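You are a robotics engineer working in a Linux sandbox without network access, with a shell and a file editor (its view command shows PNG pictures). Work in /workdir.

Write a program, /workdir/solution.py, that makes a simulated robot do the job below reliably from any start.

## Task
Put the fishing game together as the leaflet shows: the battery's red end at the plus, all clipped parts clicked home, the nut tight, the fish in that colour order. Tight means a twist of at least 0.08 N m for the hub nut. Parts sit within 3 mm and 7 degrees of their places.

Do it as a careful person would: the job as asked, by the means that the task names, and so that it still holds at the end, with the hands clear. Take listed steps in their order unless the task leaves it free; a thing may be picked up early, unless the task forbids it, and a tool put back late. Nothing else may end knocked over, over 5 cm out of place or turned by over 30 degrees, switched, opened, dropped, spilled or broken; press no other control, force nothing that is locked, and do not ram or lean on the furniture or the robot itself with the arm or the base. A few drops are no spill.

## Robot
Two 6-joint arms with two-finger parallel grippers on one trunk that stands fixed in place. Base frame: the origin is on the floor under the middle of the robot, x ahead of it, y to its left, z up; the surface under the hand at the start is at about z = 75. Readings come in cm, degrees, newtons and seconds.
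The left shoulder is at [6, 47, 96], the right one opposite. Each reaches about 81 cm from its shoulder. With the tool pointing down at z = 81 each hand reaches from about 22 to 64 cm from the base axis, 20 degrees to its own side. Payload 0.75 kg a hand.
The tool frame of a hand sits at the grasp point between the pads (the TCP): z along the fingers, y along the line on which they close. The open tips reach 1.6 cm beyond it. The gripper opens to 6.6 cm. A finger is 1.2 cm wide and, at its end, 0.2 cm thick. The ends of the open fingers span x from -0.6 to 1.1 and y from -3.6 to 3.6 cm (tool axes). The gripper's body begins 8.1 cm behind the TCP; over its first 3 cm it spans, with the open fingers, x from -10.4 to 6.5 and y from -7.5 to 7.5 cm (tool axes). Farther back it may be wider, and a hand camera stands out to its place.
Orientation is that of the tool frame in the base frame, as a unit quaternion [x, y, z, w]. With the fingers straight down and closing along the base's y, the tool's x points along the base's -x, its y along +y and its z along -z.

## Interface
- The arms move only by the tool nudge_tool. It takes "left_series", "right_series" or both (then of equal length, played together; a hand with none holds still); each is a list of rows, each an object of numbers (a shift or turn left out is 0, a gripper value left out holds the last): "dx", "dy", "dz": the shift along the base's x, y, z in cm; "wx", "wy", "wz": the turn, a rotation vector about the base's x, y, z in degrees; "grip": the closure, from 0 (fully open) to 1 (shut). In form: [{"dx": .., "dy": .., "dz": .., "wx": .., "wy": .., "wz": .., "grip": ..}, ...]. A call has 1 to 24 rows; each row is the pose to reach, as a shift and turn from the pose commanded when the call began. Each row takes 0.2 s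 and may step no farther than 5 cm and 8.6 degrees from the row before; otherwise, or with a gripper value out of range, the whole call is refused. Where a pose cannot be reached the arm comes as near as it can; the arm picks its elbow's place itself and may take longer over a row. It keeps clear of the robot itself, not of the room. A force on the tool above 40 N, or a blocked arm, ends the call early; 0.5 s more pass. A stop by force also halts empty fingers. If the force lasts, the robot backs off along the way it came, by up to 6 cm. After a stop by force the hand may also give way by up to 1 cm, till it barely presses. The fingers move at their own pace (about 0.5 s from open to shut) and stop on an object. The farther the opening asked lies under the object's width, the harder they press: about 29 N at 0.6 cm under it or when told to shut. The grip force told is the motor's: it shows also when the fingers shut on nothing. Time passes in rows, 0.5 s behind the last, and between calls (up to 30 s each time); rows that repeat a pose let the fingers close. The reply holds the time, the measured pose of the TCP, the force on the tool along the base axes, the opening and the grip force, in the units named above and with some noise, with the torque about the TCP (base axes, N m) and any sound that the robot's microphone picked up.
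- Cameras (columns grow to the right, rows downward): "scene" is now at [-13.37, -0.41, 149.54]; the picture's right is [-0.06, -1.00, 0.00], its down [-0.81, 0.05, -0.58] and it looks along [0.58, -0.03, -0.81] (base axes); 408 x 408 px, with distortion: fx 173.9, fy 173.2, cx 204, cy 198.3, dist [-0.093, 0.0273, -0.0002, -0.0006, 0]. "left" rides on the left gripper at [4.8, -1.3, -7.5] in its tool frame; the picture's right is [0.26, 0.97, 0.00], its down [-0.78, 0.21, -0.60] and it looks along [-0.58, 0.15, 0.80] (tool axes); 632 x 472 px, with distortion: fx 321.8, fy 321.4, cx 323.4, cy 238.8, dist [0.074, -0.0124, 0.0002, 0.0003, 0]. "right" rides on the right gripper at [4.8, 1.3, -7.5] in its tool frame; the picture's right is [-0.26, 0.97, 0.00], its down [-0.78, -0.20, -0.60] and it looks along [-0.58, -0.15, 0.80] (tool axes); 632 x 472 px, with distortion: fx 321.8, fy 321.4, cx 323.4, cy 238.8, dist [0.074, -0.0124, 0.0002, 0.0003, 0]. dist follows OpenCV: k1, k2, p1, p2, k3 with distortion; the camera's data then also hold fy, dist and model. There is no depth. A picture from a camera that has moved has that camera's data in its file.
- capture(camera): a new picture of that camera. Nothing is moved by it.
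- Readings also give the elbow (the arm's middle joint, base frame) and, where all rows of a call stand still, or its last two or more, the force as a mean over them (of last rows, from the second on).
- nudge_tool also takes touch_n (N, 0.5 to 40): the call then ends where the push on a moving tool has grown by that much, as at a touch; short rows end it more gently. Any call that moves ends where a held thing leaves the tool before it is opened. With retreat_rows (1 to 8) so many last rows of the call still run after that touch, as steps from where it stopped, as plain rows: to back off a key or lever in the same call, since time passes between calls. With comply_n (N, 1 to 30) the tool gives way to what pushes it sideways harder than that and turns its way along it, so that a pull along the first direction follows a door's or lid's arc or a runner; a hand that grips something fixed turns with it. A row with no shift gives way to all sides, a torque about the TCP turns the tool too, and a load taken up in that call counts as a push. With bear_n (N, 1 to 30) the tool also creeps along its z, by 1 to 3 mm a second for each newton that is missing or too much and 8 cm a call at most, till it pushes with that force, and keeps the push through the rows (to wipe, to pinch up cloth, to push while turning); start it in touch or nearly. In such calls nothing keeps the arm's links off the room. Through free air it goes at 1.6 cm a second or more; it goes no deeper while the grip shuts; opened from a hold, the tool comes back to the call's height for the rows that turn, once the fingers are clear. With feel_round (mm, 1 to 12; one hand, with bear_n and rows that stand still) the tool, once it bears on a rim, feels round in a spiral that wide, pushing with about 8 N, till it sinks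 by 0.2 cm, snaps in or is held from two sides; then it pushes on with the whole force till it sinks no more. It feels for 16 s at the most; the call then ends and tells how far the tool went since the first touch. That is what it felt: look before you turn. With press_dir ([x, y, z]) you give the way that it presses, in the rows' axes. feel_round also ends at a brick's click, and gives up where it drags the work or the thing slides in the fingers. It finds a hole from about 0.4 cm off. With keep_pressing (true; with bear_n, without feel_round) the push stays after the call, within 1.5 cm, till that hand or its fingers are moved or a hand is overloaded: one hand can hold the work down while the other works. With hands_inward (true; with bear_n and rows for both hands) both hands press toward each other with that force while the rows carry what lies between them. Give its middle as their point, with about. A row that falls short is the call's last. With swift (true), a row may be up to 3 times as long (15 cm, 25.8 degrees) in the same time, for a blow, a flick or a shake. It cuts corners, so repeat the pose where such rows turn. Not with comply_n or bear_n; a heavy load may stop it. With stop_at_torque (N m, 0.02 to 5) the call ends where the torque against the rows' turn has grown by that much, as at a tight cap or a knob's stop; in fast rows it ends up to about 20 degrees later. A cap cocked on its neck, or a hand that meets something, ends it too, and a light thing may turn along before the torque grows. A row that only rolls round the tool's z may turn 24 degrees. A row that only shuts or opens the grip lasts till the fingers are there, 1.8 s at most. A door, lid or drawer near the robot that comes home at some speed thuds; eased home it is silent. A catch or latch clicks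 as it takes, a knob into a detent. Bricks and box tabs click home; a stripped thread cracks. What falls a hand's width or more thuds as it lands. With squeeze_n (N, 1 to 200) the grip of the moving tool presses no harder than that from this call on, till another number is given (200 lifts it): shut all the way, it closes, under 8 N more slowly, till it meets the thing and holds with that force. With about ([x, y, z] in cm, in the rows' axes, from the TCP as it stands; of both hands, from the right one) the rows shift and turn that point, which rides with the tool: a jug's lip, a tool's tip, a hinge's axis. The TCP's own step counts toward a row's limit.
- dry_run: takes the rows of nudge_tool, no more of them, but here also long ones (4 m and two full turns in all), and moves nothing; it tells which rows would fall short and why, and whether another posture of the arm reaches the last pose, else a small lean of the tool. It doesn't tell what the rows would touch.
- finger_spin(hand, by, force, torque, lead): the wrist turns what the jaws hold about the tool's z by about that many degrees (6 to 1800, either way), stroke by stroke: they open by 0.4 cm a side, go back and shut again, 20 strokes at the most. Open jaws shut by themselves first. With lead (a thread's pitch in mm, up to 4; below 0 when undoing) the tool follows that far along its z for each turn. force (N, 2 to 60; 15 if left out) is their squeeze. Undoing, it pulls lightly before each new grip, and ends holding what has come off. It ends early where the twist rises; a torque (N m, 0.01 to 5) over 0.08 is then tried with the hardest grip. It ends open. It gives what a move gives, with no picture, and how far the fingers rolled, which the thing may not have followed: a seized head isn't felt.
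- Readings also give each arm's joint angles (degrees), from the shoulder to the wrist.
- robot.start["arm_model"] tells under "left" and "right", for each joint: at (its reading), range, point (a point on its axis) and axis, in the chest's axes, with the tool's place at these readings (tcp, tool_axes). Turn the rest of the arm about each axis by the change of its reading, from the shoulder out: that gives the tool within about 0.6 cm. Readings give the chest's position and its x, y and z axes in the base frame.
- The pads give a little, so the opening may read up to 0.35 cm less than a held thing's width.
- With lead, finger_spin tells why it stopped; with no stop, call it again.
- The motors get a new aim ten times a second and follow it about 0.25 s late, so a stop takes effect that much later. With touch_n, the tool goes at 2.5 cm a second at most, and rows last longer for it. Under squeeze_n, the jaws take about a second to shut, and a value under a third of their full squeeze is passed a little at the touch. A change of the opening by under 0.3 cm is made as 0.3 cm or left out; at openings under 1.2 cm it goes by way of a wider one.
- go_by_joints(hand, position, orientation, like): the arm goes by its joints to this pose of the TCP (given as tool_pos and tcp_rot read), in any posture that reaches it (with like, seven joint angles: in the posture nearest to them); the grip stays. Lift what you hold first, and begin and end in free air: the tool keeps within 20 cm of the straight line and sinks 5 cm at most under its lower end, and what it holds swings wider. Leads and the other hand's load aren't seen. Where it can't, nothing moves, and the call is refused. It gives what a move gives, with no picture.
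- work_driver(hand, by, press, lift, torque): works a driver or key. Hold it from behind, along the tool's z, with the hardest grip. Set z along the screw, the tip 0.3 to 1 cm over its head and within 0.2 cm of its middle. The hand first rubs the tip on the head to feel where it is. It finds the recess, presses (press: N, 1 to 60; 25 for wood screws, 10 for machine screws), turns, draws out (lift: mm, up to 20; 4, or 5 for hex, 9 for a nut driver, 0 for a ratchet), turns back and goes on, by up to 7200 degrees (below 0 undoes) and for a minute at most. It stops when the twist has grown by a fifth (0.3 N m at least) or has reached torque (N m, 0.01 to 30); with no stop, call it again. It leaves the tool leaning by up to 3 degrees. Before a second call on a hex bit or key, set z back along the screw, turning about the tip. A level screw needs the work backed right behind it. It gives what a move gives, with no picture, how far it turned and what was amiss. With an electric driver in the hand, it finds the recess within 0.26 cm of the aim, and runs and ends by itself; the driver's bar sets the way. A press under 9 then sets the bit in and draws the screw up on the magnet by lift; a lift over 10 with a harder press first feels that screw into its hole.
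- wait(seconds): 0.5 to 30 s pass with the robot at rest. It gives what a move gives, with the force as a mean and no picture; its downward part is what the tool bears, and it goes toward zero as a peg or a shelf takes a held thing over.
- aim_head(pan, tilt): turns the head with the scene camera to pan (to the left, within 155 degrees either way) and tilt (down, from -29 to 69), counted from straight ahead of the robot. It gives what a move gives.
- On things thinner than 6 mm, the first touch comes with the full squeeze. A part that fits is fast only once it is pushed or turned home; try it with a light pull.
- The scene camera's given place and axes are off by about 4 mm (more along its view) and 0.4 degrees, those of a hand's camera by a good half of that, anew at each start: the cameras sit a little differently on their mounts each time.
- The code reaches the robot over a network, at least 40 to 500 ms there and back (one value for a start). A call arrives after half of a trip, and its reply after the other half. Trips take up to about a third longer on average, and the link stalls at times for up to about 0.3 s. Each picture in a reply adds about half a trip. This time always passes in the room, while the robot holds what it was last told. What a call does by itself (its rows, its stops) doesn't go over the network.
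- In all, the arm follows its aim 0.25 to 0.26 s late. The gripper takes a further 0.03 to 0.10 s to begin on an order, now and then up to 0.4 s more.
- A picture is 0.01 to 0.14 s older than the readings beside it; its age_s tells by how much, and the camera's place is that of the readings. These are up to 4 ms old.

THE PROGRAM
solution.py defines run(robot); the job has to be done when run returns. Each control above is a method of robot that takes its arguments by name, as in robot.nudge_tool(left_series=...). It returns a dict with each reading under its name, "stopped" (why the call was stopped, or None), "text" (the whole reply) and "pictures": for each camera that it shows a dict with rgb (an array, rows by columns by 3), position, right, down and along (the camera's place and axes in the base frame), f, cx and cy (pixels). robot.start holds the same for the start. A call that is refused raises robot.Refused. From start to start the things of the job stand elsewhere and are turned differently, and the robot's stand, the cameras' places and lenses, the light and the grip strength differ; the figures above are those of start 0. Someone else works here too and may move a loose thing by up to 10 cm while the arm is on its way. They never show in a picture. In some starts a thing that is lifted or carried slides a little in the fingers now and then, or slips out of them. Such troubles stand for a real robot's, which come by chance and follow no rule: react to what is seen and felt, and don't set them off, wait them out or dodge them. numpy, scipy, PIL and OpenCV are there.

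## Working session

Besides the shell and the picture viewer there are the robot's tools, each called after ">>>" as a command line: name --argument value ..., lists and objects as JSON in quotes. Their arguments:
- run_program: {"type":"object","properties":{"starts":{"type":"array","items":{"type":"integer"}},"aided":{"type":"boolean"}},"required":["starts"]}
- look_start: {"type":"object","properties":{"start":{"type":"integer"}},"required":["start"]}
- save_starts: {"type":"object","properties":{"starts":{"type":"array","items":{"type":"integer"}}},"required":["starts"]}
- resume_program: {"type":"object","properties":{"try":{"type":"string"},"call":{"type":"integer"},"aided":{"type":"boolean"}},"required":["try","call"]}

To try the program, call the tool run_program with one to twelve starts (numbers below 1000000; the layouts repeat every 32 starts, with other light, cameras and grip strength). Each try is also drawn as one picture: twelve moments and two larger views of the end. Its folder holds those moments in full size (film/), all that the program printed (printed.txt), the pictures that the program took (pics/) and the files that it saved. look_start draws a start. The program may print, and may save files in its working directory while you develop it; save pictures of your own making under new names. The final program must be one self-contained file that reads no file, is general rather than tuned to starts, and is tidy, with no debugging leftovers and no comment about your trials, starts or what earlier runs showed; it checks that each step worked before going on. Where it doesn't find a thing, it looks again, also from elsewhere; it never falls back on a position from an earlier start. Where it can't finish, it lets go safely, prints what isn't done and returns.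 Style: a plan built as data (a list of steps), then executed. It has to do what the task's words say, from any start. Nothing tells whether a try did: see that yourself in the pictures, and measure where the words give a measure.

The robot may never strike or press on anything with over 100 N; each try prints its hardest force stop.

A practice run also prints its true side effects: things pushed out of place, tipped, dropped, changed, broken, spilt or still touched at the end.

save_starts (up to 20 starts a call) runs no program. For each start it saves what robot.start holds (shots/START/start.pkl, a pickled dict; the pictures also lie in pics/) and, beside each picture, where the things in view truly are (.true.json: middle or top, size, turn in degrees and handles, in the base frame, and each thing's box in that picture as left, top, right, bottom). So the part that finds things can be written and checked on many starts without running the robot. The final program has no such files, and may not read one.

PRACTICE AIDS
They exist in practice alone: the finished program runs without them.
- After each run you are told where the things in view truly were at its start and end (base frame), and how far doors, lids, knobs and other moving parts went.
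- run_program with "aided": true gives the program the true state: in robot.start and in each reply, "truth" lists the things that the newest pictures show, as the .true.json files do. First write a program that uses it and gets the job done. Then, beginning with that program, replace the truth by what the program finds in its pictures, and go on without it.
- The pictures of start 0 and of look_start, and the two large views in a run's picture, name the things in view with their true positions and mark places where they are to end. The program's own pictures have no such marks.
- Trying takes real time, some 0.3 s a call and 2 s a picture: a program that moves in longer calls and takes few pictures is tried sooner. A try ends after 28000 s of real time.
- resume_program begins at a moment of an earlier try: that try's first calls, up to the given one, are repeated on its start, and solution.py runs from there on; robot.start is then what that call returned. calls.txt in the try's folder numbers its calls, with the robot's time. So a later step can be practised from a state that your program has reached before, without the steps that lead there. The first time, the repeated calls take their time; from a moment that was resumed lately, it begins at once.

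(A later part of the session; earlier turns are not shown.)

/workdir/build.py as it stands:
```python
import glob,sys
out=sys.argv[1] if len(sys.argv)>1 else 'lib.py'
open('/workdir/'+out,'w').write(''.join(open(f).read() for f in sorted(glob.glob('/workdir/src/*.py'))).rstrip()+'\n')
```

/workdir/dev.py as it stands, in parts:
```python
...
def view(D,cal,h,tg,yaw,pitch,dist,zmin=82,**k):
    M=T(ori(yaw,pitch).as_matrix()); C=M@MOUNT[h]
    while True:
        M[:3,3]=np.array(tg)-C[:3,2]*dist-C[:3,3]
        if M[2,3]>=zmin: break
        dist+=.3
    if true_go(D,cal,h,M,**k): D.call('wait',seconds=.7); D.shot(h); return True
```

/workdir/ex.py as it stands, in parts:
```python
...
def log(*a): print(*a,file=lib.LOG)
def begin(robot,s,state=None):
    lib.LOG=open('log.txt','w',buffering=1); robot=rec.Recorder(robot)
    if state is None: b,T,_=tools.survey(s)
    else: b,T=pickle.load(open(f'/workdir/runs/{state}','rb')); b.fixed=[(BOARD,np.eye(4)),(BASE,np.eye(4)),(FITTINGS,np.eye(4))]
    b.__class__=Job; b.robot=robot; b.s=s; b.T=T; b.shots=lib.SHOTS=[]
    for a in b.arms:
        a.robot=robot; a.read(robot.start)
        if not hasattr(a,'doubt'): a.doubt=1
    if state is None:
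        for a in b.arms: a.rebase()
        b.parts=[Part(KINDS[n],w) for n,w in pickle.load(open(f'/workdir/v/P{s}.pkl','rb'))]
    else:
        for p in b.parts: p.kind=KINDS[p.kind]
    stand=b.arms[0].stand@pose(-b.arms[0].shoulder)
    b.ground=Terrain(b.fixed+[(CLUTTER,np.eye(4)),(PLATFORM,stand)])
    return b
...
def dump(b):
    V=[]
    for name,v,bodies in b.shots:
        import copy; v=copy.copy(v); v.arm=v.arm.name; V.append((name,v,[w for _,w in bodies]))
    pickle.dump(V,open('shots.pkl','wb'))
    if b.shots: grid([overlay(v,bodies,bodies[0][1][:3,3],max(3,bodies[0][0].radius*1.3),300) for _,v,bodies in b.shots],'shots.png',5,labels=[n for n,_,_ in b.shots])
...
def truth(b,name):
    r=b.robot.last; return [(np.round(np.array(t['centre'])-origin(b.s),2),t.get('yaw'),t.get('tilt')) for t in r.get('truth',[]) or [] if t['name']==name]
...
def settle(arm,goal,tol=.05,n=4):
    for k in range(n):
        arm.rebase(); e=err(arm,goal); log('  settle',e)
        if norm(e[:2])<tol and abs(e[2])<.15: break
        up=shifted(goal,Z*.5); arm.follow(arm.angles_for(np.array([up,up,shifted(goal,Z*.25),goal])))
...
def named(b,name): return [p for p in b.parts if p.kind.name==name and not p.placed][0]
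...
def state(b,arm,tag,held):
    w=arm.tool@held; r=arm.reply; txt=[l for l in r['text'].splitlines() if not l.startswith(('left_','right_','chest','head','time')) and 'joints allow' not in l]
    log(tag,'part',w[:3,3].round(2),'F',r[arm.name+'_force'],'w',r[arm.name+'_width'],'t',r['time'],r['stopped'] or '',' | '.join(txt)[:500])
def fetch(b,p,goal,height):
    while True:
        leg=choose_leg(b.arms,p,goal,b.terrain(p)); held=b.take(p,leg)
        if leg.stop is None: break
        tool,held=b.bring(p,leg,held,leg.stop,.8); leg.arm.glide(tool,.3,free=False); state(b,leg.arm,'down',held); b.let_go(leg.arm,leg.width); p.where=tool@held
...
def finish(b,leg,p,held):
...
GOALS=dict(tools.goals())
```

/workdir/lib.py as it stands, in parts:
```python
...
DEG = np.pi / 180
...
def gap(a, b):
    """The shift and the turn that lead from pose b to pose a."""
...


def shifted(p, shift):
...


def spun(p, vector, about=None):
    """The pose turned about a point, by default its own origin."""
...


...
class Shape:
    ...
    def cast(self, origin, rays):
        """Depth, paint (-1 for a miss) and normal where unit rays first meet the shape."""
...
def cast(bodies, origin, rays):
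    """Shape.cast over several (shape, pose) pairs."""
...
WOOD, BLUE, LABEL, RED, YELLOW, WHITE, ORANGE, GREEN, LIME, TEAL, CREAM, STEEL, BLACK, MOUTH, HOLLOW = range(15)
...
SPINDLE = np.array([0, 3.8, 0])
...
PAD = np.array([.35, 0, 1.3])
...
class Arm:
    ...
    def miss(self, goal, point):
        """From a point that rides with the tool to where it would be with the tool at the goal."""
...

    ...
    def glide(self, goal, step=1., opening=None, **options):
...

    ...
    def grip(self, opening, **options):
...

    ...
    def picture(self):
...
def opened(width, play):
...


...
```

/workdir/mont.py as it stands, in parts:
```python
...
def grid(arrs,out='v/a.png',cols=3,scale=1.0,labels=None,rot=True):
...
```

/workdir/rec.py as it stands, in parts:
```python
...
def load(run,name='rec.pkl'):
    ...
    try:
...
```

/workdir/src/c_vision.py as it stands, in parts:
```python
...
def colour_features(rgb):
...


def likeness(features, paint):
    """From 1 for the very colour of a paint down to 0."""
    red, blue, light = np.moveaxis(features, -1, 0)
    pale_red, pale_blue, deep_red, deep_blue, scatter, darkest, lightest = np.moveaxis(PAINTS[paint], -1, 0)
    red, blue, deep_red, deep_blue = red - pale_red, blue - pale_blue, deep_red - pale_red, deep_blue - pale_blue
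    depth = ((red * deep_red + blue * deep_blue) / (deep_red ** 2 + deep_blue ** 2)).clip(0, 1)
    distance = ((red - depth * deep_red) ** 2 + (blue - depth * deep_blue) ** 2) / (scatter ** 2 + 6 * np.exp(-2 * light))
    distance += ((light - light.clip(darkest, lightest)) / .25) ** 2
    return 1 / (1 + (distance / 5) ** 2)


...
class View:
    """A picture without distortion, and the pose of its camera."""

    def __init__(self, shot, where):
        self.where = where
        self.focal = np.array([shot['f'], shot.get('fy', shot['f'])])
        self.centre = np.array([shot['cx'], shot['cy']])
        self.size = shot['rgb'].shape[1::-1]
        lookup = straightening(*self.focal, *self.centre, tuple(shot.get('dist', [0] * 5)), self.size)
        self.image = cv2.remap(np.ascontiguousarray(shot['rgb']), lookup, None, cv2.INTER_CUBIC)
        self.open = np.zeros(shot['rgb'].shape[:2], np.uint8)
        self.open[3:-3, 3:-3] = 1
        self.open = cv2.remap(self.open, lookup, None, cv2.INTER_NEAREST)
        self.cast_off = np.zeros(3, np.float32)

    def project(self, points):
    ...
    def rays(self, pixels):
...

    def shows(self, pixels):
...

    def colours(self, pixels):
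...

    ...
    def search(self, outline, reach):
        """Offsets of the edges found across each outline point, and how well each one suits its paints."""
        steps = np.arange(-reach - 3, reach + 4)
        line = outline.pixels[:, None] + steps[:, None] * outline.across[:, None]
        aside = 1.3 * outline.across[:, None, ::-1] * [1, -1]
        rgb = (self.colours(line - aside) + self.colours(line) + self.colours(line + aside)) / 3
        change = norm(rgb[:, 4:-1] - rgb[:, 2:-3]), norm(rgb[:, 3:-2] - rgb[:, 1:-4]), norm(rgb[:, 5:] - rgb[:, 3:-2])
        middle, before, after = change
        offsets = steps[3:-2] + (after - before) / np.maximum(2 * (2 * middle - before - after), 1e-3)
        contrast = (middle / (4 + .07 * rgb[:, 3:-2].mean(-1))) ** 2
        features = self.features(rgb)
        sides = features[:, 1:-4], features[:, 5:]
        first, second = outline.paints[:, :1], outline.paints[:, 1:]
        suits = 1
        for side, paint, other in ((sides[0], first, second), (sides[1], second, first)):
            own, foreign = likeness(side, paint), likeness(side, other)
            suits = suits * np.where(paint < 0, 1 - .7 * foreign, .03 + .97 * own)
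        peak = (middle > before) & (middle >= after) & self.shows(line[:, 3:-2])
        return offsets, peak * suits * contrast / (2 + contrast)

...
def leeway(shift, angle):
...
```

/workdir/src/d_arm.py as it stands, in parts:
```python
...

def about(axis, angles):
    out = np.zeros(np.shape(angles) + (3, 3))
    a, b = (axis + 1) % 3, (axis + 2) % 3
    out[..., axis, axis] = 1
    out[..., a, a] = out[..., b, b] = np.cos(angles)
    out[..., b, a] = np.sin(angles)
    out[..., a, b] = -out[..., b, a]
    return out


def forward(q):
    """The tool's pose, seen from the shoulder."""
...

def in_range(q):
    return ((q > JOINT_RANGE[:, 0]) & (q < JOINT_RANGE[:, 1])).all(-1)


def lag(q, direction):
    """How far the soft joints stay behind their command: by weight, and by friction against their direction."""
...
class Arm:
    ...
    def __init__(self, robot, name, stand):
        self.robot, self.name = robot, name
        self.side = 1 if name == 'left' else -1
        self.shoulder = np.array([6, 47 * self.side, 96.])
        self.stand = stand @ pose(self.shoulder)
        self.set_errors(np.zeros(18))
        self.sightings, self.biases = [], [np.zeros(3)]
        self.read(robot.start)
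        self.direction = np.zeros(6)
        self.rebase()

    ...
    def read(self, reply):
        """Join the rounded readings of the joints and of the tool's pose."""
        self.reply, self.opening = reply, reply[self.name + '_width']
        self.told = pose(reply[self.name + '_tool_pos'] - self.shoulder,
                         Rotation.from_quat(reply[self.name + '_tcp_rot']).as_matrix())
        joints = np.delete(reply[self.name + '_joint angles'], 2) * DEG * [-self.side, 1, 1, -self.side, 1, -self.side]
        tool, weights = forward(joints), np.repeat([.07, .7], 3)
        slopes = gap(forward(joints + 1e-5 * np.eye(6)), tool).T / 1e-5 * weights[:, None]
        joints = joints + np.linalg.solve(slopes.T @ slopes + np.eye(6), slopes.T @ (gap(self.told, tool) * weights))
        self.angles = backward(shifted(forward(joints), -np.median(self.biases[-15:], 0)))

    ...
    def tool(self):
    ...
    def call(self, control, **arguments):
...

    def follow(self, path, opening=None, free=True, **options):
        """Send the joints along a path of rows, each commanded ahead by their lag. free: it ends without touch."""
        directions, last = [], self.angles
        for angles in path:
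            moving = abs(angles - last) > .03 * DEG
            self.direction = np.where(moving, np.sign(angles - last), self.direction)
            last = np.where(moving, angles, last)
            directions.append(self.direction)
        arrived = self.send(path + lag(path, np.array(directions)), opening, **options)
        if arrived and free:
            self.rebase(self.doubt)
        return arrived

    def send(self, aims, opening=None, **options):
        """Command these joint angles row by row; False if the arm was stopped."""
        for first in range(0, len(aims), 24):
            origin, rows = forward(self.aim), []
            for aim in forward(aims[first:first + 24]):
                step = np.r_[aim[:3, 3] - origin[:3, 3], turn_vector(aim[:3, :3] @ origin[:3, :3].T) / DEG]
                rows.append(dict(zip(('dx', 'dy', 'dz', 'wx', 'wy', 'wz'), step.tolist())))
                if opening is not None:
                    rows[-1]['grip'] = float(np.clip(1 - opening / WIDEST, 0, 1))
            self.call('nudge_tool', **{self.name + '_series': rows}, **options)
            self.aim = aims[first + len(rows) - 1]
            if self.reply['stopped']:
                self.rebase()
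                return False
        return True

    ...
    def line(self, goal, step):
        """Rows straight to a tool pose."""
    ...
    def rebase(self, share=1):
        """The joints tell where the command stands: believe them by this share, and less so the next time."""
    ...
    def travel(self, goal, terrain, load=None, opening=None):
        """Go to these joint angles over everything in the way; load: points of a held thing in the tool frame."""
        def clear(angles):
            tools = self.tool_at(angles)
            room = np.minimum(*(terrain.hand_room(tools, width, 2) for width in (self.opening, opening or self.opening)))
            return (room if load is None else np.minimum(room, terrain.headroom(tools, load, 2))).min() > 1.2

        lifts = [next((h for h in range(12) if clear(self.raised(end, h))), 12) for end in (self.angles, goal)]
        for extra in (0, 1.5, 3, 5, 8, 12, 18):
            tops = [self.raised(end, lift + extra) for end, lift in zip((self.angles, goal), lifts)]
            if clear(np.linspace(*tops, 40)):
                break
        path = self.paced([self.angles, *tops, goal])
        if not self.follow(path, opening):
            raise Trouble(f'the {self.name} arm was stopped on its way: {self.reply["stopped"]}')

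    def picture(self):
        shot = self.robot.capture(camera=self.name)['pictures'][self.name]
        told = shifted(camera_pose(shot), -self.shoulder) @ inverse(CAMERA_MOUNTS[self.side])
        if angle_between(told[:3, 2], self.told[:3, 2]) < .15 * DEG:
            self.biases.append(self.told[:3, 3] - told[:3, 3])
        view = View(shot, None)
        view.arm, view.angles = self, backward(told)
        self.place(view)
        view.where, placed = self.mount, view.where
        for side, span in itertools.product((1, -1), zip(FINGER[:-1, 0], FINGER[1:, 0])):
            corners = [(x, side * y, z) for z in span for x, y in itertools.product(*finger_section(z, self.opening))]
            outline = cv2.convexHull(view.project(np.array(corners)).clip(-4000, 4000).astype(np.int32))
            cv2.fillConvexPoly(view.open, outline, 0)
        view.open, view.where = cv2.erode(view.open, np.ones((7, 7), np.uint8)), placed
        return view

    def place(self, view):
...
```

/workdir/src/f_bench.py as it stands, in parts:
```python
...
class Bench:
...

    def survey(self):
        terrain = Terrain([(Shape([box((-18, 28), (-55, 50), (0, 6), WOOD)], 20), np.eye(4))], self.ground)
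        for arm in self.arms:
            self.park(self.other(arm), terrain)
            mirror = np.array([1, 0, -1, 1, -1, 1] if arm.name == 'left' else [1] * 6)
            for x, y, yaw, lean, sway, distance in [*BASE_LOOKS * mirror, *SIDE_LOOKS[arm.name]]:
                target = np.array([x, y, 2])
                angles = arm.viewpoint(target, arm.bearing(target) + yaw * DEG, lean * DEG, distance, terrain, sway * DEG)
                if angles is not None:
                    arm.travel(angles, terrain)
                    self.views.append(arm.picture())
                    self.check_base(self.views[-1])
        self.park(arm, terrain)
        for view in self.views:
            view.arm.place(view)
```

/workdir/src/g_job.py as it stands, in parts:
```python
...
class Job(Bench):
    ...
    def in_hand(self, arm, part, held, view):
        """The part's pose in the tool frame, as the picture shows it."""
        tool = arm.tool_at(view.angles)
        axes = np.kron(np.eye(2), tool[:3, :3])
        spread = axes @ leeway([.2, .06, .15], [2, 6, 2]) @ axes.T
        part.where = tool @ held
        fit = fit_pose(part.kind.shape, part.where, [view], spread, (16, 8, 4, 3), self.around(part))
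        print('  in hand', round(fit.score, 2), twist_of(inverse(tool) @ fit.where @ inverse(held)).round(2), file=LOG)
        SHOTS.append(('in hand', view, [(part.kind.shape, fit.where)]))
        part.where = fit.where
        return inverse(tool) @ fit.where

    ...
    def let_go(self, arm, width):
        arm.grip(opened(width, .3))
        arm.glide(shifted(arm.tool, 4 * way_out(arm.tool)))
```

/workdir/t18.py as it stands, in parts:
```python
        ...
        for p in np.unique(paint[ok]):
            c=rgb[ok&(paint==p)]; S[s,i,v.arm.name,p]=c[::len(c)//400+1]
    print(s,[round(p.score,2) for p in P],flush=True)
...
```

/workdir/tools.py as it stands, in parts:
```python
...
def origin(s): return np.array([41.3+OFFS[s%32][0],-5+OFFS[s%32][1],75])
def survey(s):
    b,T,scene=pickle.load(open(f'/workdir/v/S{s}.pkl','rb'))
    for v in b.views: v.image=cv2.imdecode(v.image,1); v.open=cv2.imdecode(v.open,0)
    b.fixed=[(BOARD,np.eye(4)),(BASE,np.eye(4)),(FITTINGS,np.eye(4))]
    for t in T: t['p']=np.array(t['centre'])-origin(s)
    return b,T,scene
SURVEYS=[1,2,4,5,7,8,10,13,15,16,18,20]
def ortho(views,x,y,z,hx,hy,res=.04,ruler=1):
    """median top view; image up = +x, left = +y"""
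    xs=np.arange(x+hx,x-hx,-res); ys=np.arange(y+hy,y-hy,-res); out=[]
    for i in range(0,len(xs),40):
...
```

View /workdir/v/a.png

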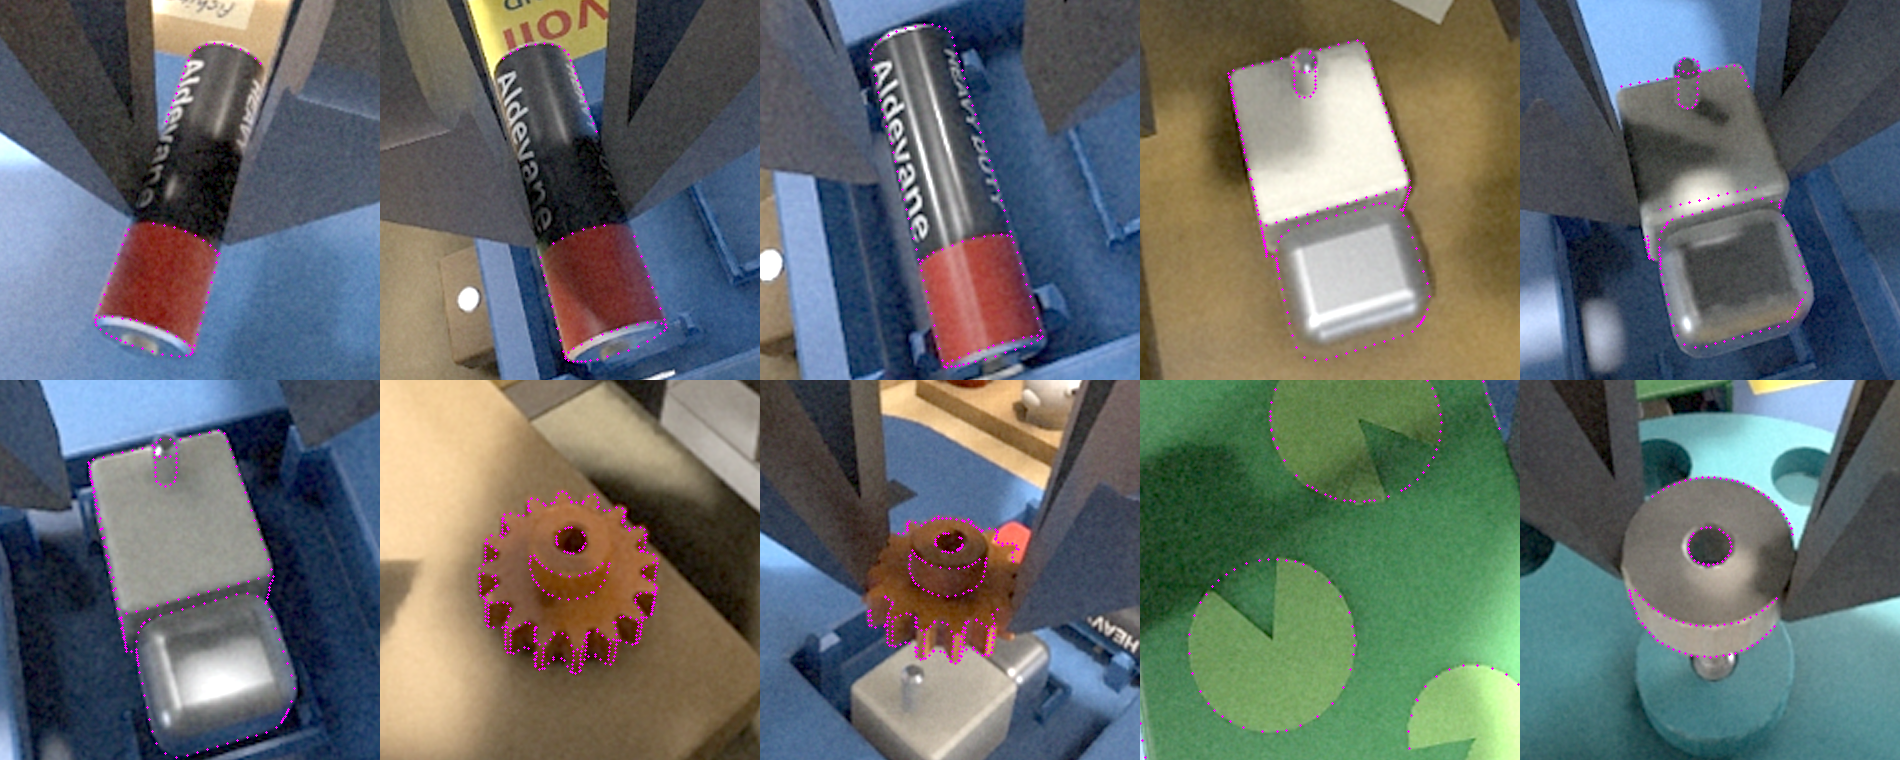

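```bash
cd /workdir; cat > t21.py <<'E'
from tools import *
S=pickle.load(open('v/paints.pkl','rb'))
for s in (2,13):
  for p in (WOOD,BLUE):
    print(s,p,' '.join(str(np.median(colour_features(c),0).round(2)) for k,c in S.items() if k[0]==s and k[3]==p and len(c)>100))
b,T,_=survey(13); grid([v.image[::2,::2] for v in b.views],'v/a.png',6)
E
python3 t21.py
```

```text
2 0 [ 0.12 -0.26  4.96] [ 0.13 -0.27  4.77] [ 0.12 -0.25  4.89] [ 0.12 -0.24  4.93] [ 0.12 -0.26  4.9 ] [ 0.13 -0.29  4.83] [ 0.12 -0.27  5.  ] [ 0.12 -0.25  4.96] [ 0.12 -0.23  5.09] [ 0.12 -0.26  4.91] [ 0.12 -0.24  5.06] [ 0.12 -0.25  4.97] [ 0.16 -0.27  4.86] [ 0.16 -0.26  4.88] [ 0.15 -0.26  5.03] [ 0.15 -0.25  5.01] [ 0.15 -0.25  5.06] [ 0.15 -0.25  4.98] [ 0.14 -0.24  5.11] [ 0.15 -0.26  4.94] [ 0.15 -0.25  4.16] [ 0.15 -0.24  4.94] [ 0.14 -0.23  5.06] [ 0.15 -0.25  4.96] [ 0.14 -0.23  5.09] [ 0.15 -0.25  5.06] [ 0.15 -0.24  5.07]
2 1 [-0.47  0.46  4.97] [-0.46  0.46  4.94] [-0.48  0.45  4.99] [-0.46  0.44  4.89] [-0.51  0.47  4.87] [-0.52  0.47  5.01] [-0.51  0.49  4.37] [-0.39  0.43  5.07] [-0.46  0.46  4.99] [-0.35  0.39  5.05] [-0.5   0.47  4.98] [-0.43  0.43  4.98] [-0.48  0.48  4.9 ] [-0.47  0.49  4.54] [-0.46  0.48  4.92] [-0.41  0.44  4.98] [-0.49  0.48  4.98] [-0.49  0.48  4.9 ] [-0.49  0.47  5.  ] [-0.42  0.45  4.85] [-0.41  0.46  4.97] [-0.49  0.48  4.9 ] [-0.4   0.43  5.08] [-0.49  0.47  4.98]
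13 0 [ 0.24 -0.42  4.95] [ 0.24 -0.41  4.99] [ 0.24 -0.41  4.91] [ 0.23 -0.39  5.05] [ 0.23 -0.39  5.07] [ 0.25 -0.43  4.67] [ 0.23 -0.41  4.96] [ 0.24 -0.41  4.95] [ 0.23 -0.39  5.11] [ 0.23 -0.39  5.07] [ 0.24 -0.4   4.93] [ 0.24 -0.4   4.94] [ 0.28 -0.41  4.83] [ 0.28 -0.42  4.93] [ 0.21 -0.39  5.1 ] [ 0.21 -0.39  4.97] [ 0.21 -0.37  4.9 ] [ 0.2  -0.38  5.12] [ 0.19 -0.37  5.13] [ 0.21 -0.39  4.94] [ 0.2  -0.38  5.05] [ 0.2  -0.38  5.07] [ 0.2  -0.36  5.14] [ 0.2  -0.38  5.06] [ 0.2  -0.37  5.12] [ 0.2  -0.37  5.17] [ 0.2  -0.37  5.19]
13 1 [-0.36  0.34  4.95] [-0.36  0.33  5.02] [-0.36  0.33  5.07] [-0.31  0.32  4.98] [-0.39  0.34  5.02] [-0.39  0.34  5.05] [-0.36  0.33  4.88] [-0.23  0.28  5.13] [-0.27  0.3   5.13] [-0.37  0.33  5.06] [-0.35  0.33  4.91] [-0.39  0.36  4.65] [-0.35  0.34  4.96] [-0.3   0.31  5.07] [-0.33  0.33  5.1 ] [-0.41  0.36  4.99] [-0.41  0.36  4.94] [-0.41  0.36  5.02] [-0.38  0.36  4.72] [-0.37  0.36  4.8 ] [-0.4   0.36  4.82] [-0.3   0.3   5.16] [-0.41  0.35  5.05]
```

View /workdir/v/a.png

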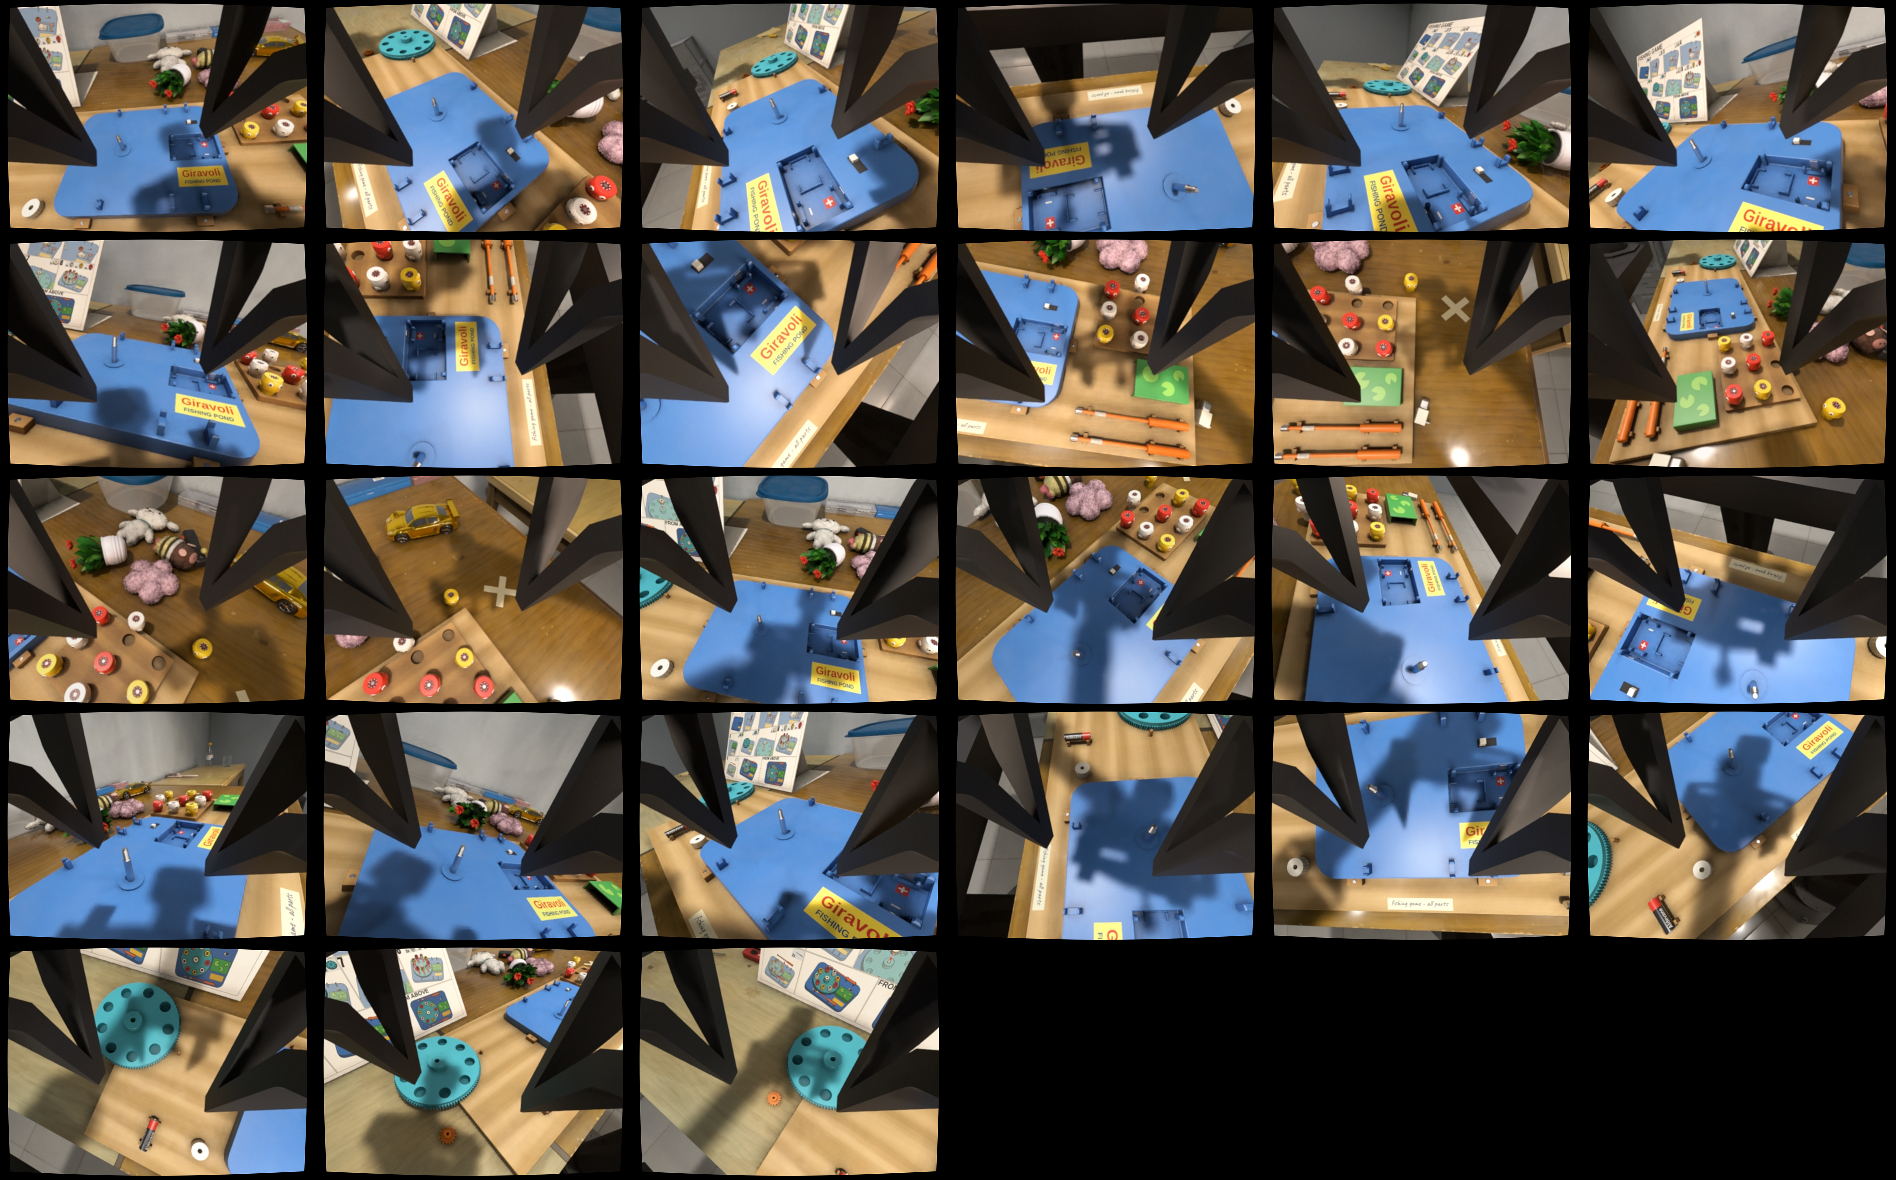

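```bash
cd /workdir; python3 - <<'E'
s=open('src/c_vision.py').read()
s=s.replace('''def likeness(features, paint):
    """From 1 for the very colour of a paint down to 0."""''','''def likeness(features, paint, tolerance=5):
    """From 1 for the very colour of a paint down to 0."""''').replace("(distance / 5) ** 2)","(distance / tolerance) ** 2)")
s=s.replace("own, foreign = likeness(side, paint), likeness(side, other)","own, foreign = likeness(side, paint, 12), likeness(side, other)")
s=s.replace('''    def __init__(self, shot, where):
        self.where = where
''','''    def __init__(self, shot, where, tint=0):
        self.where, self.tint = where, tint
''').replace('''        self.cast_off = np.zeros(3, np.float32)
''','').replace("self.cast_off","self.tint")
open('src/c_vision.py','w').write(s)

s=open('src/d_arm.py').read()
s=s.replace("self.sightings, self.biases = [], [np.zeros(3)]","self.sightings, self.biases, self.tint = [], [np.zeros(3)], np.zeros(3, np.float32)")
s=s.replace("view = View(shot, None)","view = View(shot, None, self.tint)")
s=s.replace('''

def about(axis''','''
STIFFNESS = np.array([1.3, 4, 4, 1.3, 1.3, 1.3]) * 100 / DEG


def about(axis''',1).replace("* DEG]\n\nSTIFF","* DEG]\nSTIFF")
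s=s.replace('''def in_range(q):''','''def slopes_of(q):
    """The tool's shift and turn for each joint's turn, a row for each joint."""
    return gap(forward(q + 1e-5 * np.eye(6)), forward(q)) / 1e-5


def in_range(q):''')
s=s.replace('''        tool, weights = forward(joints), np.repeat([.07, .7], 3)
        slopes = gap(forward(joints + 1e-5 * np.eye(6)), tool).T / 1e-5 * weights[:, None]
        joints = joints + np.linalg.solve(slopes.T @ slopes + np.eye(6), slopes.T @ (gap(self.told, tool) * weights))
''','''        weights = np.repeat([.07, .7], 3)
        slopes = slopes_of(joints) * weights
        joints += np.linalg.solve(slopes @ slopes.T + np.eye(6), slopes @ (gap(self.told, forward(joints)) * weights))
''')
a=s.index('    def follow(self'); b=s.index('    def send(self')
s=s[:a]+'''    def follow(self, path, opening=None, free=True, extra=0, **options):
        """Send the joints along a path of rows, each commanded ahead by their lag. free: it ends without touch."""
        directions, last = [], self.angles
        for angles in path:
            moving = abs(angles - last) > .03 * DEG
            self.direction = np.where(moving, np.sign(angles - last), self.direction)
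            last = np.where(moving, angles, last)
            directions.append(self.direction)
        arrived = self.send(path + lag(path, np.array(directions)) + extra, opening, **options)
        if arrived and free:
            self.rebase(self.doubt)
        return arrived

    def press(self, goal, force, point=PAD):
        """Go to a tool pose and push straight down there, with so many newtons at a point of the tool."""
        path = self.line(goal, .25)
        slopes = slopes_of(path[-1])
        sinking = -(slopes[:, :3] + np.cross(slopes[:, 3:], forward(path[-1])[:3, :3] @ point)) @ self.frame[2, :3]
        forces = np.r_[np.zeros(len(path)), np.linspace(0, force, int(force / 5) + 2)[1:], force]
        path = path[np.minimum(np.arange(len(forces)), len(path) - 1)]
        return self.follow(path, free=False, extra=np.outer(forces, sinking / STIFFNESS))

    def relax(self, opening=None):
        """Command the pose that the hand has, so that it pushes nowhere."""
        self.direction = np.zeros(6)
        self.send(np.linspace(self.aim, self.angles + lag(self.angles, 0), 3)[1:], opening)

    def anchor(self):
        """Relax by an absolute command, after which the command is known exactly."""
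        self.direction = np.zeros(6)
        self.rebase()
        tool, self.doubt = forward(self.aim), .35
        self.call('go_by_joints', hand=self.name, like=self.reply[self.name + '_joint angles'],
                  position=(tool[:3, 3] + self.shoulder + np.median(self.biases[-15:], 0)).tolist(),
                  orientation=Rotation.from_matrix(tool[:3, :3]).as_quat().tolist())

'''+s[b:]
s=s.replace('''            if self.reply['stopped']:
                self.rebase()
                return False''','''            if self.reply['stopped']:
                self.halt = self.reply['stopped']
                self.anchor()
                return False''').replace('''was stopped on its way: {self.reply["stopped"]}')''','''was stopped on its way: {self.halt}')''')
open('src/d_arm.py','w').write(s)

s=open('src/f_bench.py').read()
s=s.replace('''    def survey(self):''','''    def find_tint(self, arm):
        """A camera's colour cast, by the board's wood."""
        pixels = np.stack(np.meshgrid(np.arange(10., 630, 20), np.arange(10., 470, 20)), -1).reshape(-1, 2)
        samples = [view.colours(pixels)[view.shows(pixels) & (paint == WOOD)] for view in self.views if view.arm is arm
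                   for _, paint, _ in [cast(self.fixed, view.where[:3, 3], view.rays(pixels))]]
        arm.tint[:2] = np.median(colour_features(np.concatenate(samples)), 0)[:2] - [.165, -.33]

    def survey(self):''')
s=s.replace('''        for view in self.views:
            view.arm.place(view)
''','''        for view in self.views:
            view.arm.place(view)
        for arm in self.arms:
            self.find_tint(arm)
''')
open('src/f_bench.py','w').write(s)
s=open('tools.py').read()
s=s.replace("    for t in T: t['p']=np.array(t['centre'])-origin(s)\n","""    for t in T: t['p']=np.array(t['centre'])-origin(s)
    if not hasattr(b.arms[0],'tint'):
        for a in b.arms: a.tint=np.zeros(3,np.float32)
        for v in b.views: v.tint=v.arm.tint
        for a in b.arms: b.find_tint(a)
""")
open('tools.py','w').write(s)
s=open('t18.py').read().replace("S[s,i,v.arm.name,p]=c[::len(c)//400+1]","S[s,i,v.arm.name,p]=((c[::len(c)//400+1]+8.)*np.exp([-v.tint[0],0,-v.tint[1]])-8).clip(0)")
open('t18.py','w').write(s)
E
python3 build.py; python3 t18.py; python3 t19.py | head -15
```

```text
1 [0.74, 0.57, 0.62, 0.73, 0.59, 0.61, 0.7, 0.67, 0.62, 0.66, 0.56, 0.66, 0.38, 0.52, 0.52, 0.66, 0.57]
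2 [0.67, 0.58, 0.73, 0.72, 0.66, 0.67, 0.68, 0.46, 0.55, 0.74, 0.58, 0.5, 0.47, 0.61, 0.74, 0.75, 0.64]
4 [0.71, 0.67, 0.69, 0.74, 0.62, 0.56, 0.79, 0.61, 0.46, 0.72, 0.6, 0.48, 0.61, 0.63, 0.61, 0.59, 0.3]
5 [0.7, 0.57, 0.57, 0.69, 0.61, 0.64, 0.68, 0.39, 0.46, 0.73, 0.62, 0.63, 0.57, 0.4, 0.62, 0.56, 0.33]
7 [0.72, 0.6, 0.62, 0.66, 0.55, 0.65, 0.61, 0.53, 0.35, 0.59, 0.6, 0.31, 0.42, 0.57, 0.7, 0.63, 0.55]
8 [0.67, 0.63, 0.63, 0.74, 0.56, 0.69, 0.68, 0.64, 0.52, 0.64, 0.56, 0.49, 0.31, 0.61, 0.75, 0.61, 0.59]
10 [0.72, 0.61, 0.68, 0.75, 0.65, 0.68, 0.73, 0.67, 0.51, 0.76, 0.63, 0.56, 0.5, 0.62, 0.81, 0.7]
13 [0.67, 0.5, 0.49, 0.57, 0.53, 0.54, 0.63, 0.52, 0.39, 0.53, 0.54, 0.42, 0.32, 0.52, 0.72, 0.54]
15 [0.68, 0.54, 0.68, 0.66, 0.62, 0.59, 0.69, 0.62, 0.34, 0.67, 0.54, 0.54, 0.47, 0.61, 0.62, 0.69]
16 [0.74, 0.53, 0.66, 0.73, 0.59, 0.6, 0.65, 0.6, 0.55, 0.72, 0.62, 0.49, 0.43, 0.65, 0.42, 0.63]
18 [0.7, 0.53, 0.65, 0.7, 0.59, 0.63, 0.63, 0.65, 0.44, 0.7, 0.58, 0.45, 0.52, 0.56, 0.68, 0.62, 0.59]
20 [0.72, 0.59, 0.59, 0.77, 0.61, 0.64, 0.62, 0.67, 0.62, 0.72, 0.61, 0.7, 0.44, 0.55, 0.65, 0.64, 0.59]
WOOD    121012 [0.04 0.15 0.17 0.2  0.26] [-0.44 -0.38 -0.34 -0.3  -0.14] [3.77 4.42 4.92 5.12 5.35]
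BLUE    108411 [-0.53 -0.48 -0.43 -0.3  -0.15] [0.2  0.33 0.39 0.43 0.5 ] [3.68 4.15 4.86 5.06 5.25]
LABEL   54209 [-0.05  0.01  0.1   0.32  0.72] [-1.04 -0.93 -0.72 -0.48 -0.29] [3.89 4.4  5.01 5.29 5.39]
RED     13086 [0.11 0.57 1.03 1.19 1.25] [-0.58 -0.44 -0.22 -0.06 -0.  ] [3.48 3.83 4.36 4.94 5.29]
YELLOW  11513 [0.03 0.12 0.18 0.26 0.34] [-1.66 -1.47 -1.27 -0.87 -0.31] [3.64 4.01 4.51 5.05 5.3 ]
WHITE   15700 [-0.03  0.01  0.04  0.14  0.22] [-0.31 -0.18 -0.06 -0.02  0.03] [4.03 4.47 5.01 5.46 5.57]
ORANGE  7020 [0.33 0.43 0.56 0.61 0.67] [-1.   -0.92 -0.72 -0.41 -0.29] [4.08 4.5  4.82 5.07 5.24]
GREEN   20327 [-0.69 -0.64 -0.44  0.    0.18] [-0.69 -0.6  -0.48 -0.28 -0.1 ] [2.3  3.22 4.73 5.05 5.24]
LIME    3848 [-0.56 -0.35 -0.3  -0.23 -0.19] [-0.69 -0.66 -0.51 -0.37 -0.31] [4.64 4.92 5.1  5.27 5.38]
TEAL    36352 [-0.88 -0.78 -0.74 -0.63 -0.46] [0.01 0.05 0.07 0.09 0.1 ] [3.85 4.3  4.87 5.04 5.15]
CREAM   6958 [0.   0.02 0.04 0.11 0.13] [-0.24 -0.2  -0.09 -0.06 -0.03] [4.17 4.54 5.08 5.52 5.57]
STEEL   3439 [-0.05 -0.02  0.    0.12  0.18] [-0.36 -0.19 -0.01  0.02  0.06] [3.99 4.43 4.84 5.39 5.56]
BLACK   2927 [-0.04 -0.02  0.    0.03  0.13] [-0.19 -0.04  0.01  0.04  0.07] [3.32 3.85 4.38 4.93 5.25]
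MOUTH   1854 [-0.01  0.05  0.17  0.38  0.63] [-0.04 -0.01  0.01  0.03  0.05] [3.84 4.32 4.83 5.34 5.56]
HOLLOW  6234 [-1.12 -0.98 -0.74 -0.48 -0.15] [0.02 0.06 0.09 0.12 0.15] [3.11 3.63 4.09 4.61 5.01]
```

```bash
cd /workdir; python3 - <<'E'
s=open('/workdir/src/g_job.py').read()
s=s.replace("spread = axes @ leeway([.2, .06, .15], [2, 6, 2]) @ axes.T","spread = axes @ leeway([.15, .04, .06], [2, 5, 2]) @ axes.T")
s=s.replace("        arm.grip(opened(width, .3))\n","        arm.relax()\n        arm.grip(opened(width, .3))\n")
open('/workdir/src/g_job.py','w').write(s)
s=open('ex.py').read()
s=s.replace("        for a in b.arms: a.rebase()\n","        for a in b.arms: a.anchor()\n")
s+='''
def probe(b,arm,tool,held,entry,off,depth=.4):
    pt=held[:3,3]; off=np.array([*off,0]); arm.settle(shifted(tool,(entry+.25)*Z+off),pt,.07); m0=-arm.miss(tool,pt)
    arm.glide(shifted(tool,(entry-depth)*Z+off),.25,free=False); m=-arm.miss(tool,pt); log('PROBE off',off[:2],'hover',m0.round(2),'then',m.round(2),'short',round(m[2]-entry+depth,2),arm.reply[arm.name+'_force'])
    return m[2]-entry+depth<.18
'''
open('ex.py','w').write(s)
E
python3 build.py
cat > solution.py <<'E'
import sys; sys.path.insert(0,'/workdir')
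from ex import *
def run(robot):
    b=begin(robot,10); R,L=b.arms
    try:
        p=named(b,'motor'); leg,tool,held=fetch(b,p,GOALS['motor'],.7); arm=leg.arm
        for off in ((.2,0),(0,.2),(-.1,-.1),(0,0)):
            probe(b,arm,tool,held,.35,off,.35)
            if off!=(0,0): arm.glide(shifted(tool,1.2*Z))
        arm.press(tool,25,held[:3,3]); state(b,arm,'press',held); arm.relax(); state(b,arm,'relax',held); finish(b,leg,p,held)
        p=named(b,'cog'); leg,tool,held=fetch(b,p,GOALS['cog'],1.3); arm=leg.arm
        for off in ((.1,0),(0,.1),(-.1,0),(0,-.1),(.2,0),(0,.2),(-.2,0),(0,-.2),(0,0),(0,0)):
            ok=probe(b,arm,tool,held,.87,off); arm.picture(); log('     truth',truth(b,'drive cog'))
            if off==(0,0) and ok: break
            arm.glide(shifted(tool,1.8*Z))
        arm.press(tool,25,held[:3,3]); state(b,arm,'press',held); arm.relax(); state(b,arm,'relax',held); finish(b,leg,p,held)
        p=named(b,'turntable'); leg,tool,held=fetch(b,p,GOALS['turntable'],4.5); arm=leg.arm
        for off in ((.15,0),(0,.25),(0,0)):
            ok=probe(b,arm,tool,held,4.1,off)
            if off!=(0,0): arm.glide(shifted(tool,5*Z))
        for h in (3.2,2.7,2.2,1.5,1,.5,0):
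            arm.glide(shifted(tool,h*Z),.25,free=False); state(b,arm,f'h {h}',held)
        arm.press(tool,5,held[:3,3]); state(b,arm,'press',held); finish(b,leg,p,held)
        p=named(b,'nut'); leg,tool,held=fetch(b,p,GOALS['nut'],1.8); arm=leg.arm
        for off in ((.1,0),(0,.1),(-.2,0),(0,-.2),(0,0),(0,0)):
            ok=probe(b,arm,tool,held,1.3,off); arm.picture(); log('     truth',truth(b,'hub nut'))
            if off==(0,0) and ok: break
            arm.glide(shifted(tool,2.2*Z))
        arm.press(shifted(tool,.7*Z),3,held[:3,3]); state(b,arm,'press',held); arm.picture(); log('     truth',truth(b,'hub nut'))
        for k in range(1,5):
            goal=spun(shifted(tool,.45*Z),-Z*k*30*DEG,SPINDLE); arm.glide(goal,free=False); state(b,arm,f'turn {k}',held); v=arm.picture(); log('     truth',truth(b,'hub nut'),arm.reply[arm.name+'_torque'])
        finish(b,leg,p,held)
    finally: dump(b)
E
```

```text
(no output)
```

>>> resume_program --try "013_start10" --call 57 --aided true

```text
start 10: the program crashed; ended at 398 s after 199 calls; force stops 0; side effects: fishing nut is still touched; picture: runs/023_start10/film.png
truly, at the start (base frame, cm): pond turntable middle [40.3, 20.5, 77.8], turned -90.0 degrees; red fish middle [42.9, -29.6, 78.1], turned -90.0 degrees; yellow fish middle [38.5, -24.0, 78.1], turned -90.0 degrees; white fish middle [47.3, -29.6, 78.1], turned -90.0 degrees; red fish middle [38.5, -35.2, 78.1], turned -90.0 degrees; yellow fish middle [42.9, -35.2, 78.1], turned -90.0 degrees; white fish middle [38.5, -29.6, 78.1], turned -90.0 degrees; red fish middle [47.3, -24.0, 78.1], turned -90.0 degrees; yellow fish middle [55.8, -37.2, 76.7], turned 167.0 degrees; white fish middle [42.9, -24.0, 78.1], turned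 -90.0 degrees; game battery middle [26.3, 20.0, 77.6], turned -90.0 degrees; geared motor middle [43.5, -43.8, 76.3], turned 178.0 degrees; drive cog middle [22.6, 27.7, 77.0], turned -131.0 degrees; motor housing middle [32.5, -34.0, 77.4], turned -90.0 degrees; hub nut middle [28.6, 12.6, 77.1], turned -124.0 degrees; fishing rod middle [26.3, -30.0, 77.5], turned -90.0 degrees
truly, at the end (base frame, cm): pond turntable middle [36.3, -1.3, 80.0], turned -90.0 degrees; red fish middle [42.9, -29.6, 78.1], turned -90.0 degrees; yellow fish middle [38.5, -24.0, 78.1], turned -90.0 degrees; white fish middle [47.3, -29.6, 78.1], turned -90.0 degrees; red fish middle [38.5, -35.2, 78.1], turned -90.0 degrees; yellow fish middle [42.9, -35.2, 78.1], turned -90.0 degrees; white fish middle [38.5, -29.6, 78.1], turned -90.0 degrees; red fish middle [47.3, -24.0, 78.1], turned -90.0 degrees; yellow fish middle [55.8, -37.2, 76.7], turned 167.0 degrees; white fish middle [42.9, -24.0, 78.1], turned -90.0 degrees; game battery middle [26.3, 20.0, 77.6], turned -90.0 degrees; geared motor middle [36.3, -11.8, 78.4], turned -90.0 degrees; drive cog middle [36.3, -10.4, 79.4], turned -40.0 degrees; motor housing middle [32.5, -34.0, 77.4], turned -90.0 degrees; hub nut middle [36.3, -1.2, 82.7], turned 155.0 degrees; fishing rod middle [26.3, -30.0, 77.5], turned -90.0 degrees
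Traceback (most recent call last):
  File "solution.py", line 32, in run
    finish(b,leg,p,held)
    ~~~~~~^^^^^^^^^^^^^^
  File "/workdir/ex.py", line 76, in finish
    p.where=leg.arm.tool@held; b.let_go(leg.arm,leg.width); p.where=b.refit(p,[leg.arm.picture()]).where; log('truth',near_truth(b,p)); p.placed=True
                               ~~~~~~~~^^^^^^^^^^^^^^^^^^^
  File "/workdir/lib.py", line 1133, in let_go
    arm.relax()
    ~~~~~~~~~^^
  File "/workdir/lib.py", line 665, in relax
    self.send(np.linspace(self.aim, self.angles + lag(self.angles, 0), 3)[1:], opening)
    ~~~~~~~~~^^^^^^^^^^^^^^^^^^^^^^^^^^^^^^^^^^^^^^^^^^^^^^^^^^^^^^^^^^^^^^^^^^^^^^^^^^
  File "/workdir/lib.py", line 685, in send
    self.call('nudge_tool', **{self.name + '_series': rows}, **options)
    ~~~~~~~~~^^^^^^^^^^^^^^^^^^^^^^^^^^^^^^^^^^^^^^^^^^^^^^^^^^^^^^^^^^
  File "/workdir/lib.py", line 637, in call
    raise Trouble(f'{control} was refused: {refusal}') from None
lib.Trouble: nudge_tool was refused: row 1 steps farther than a row can; nothing moved
```

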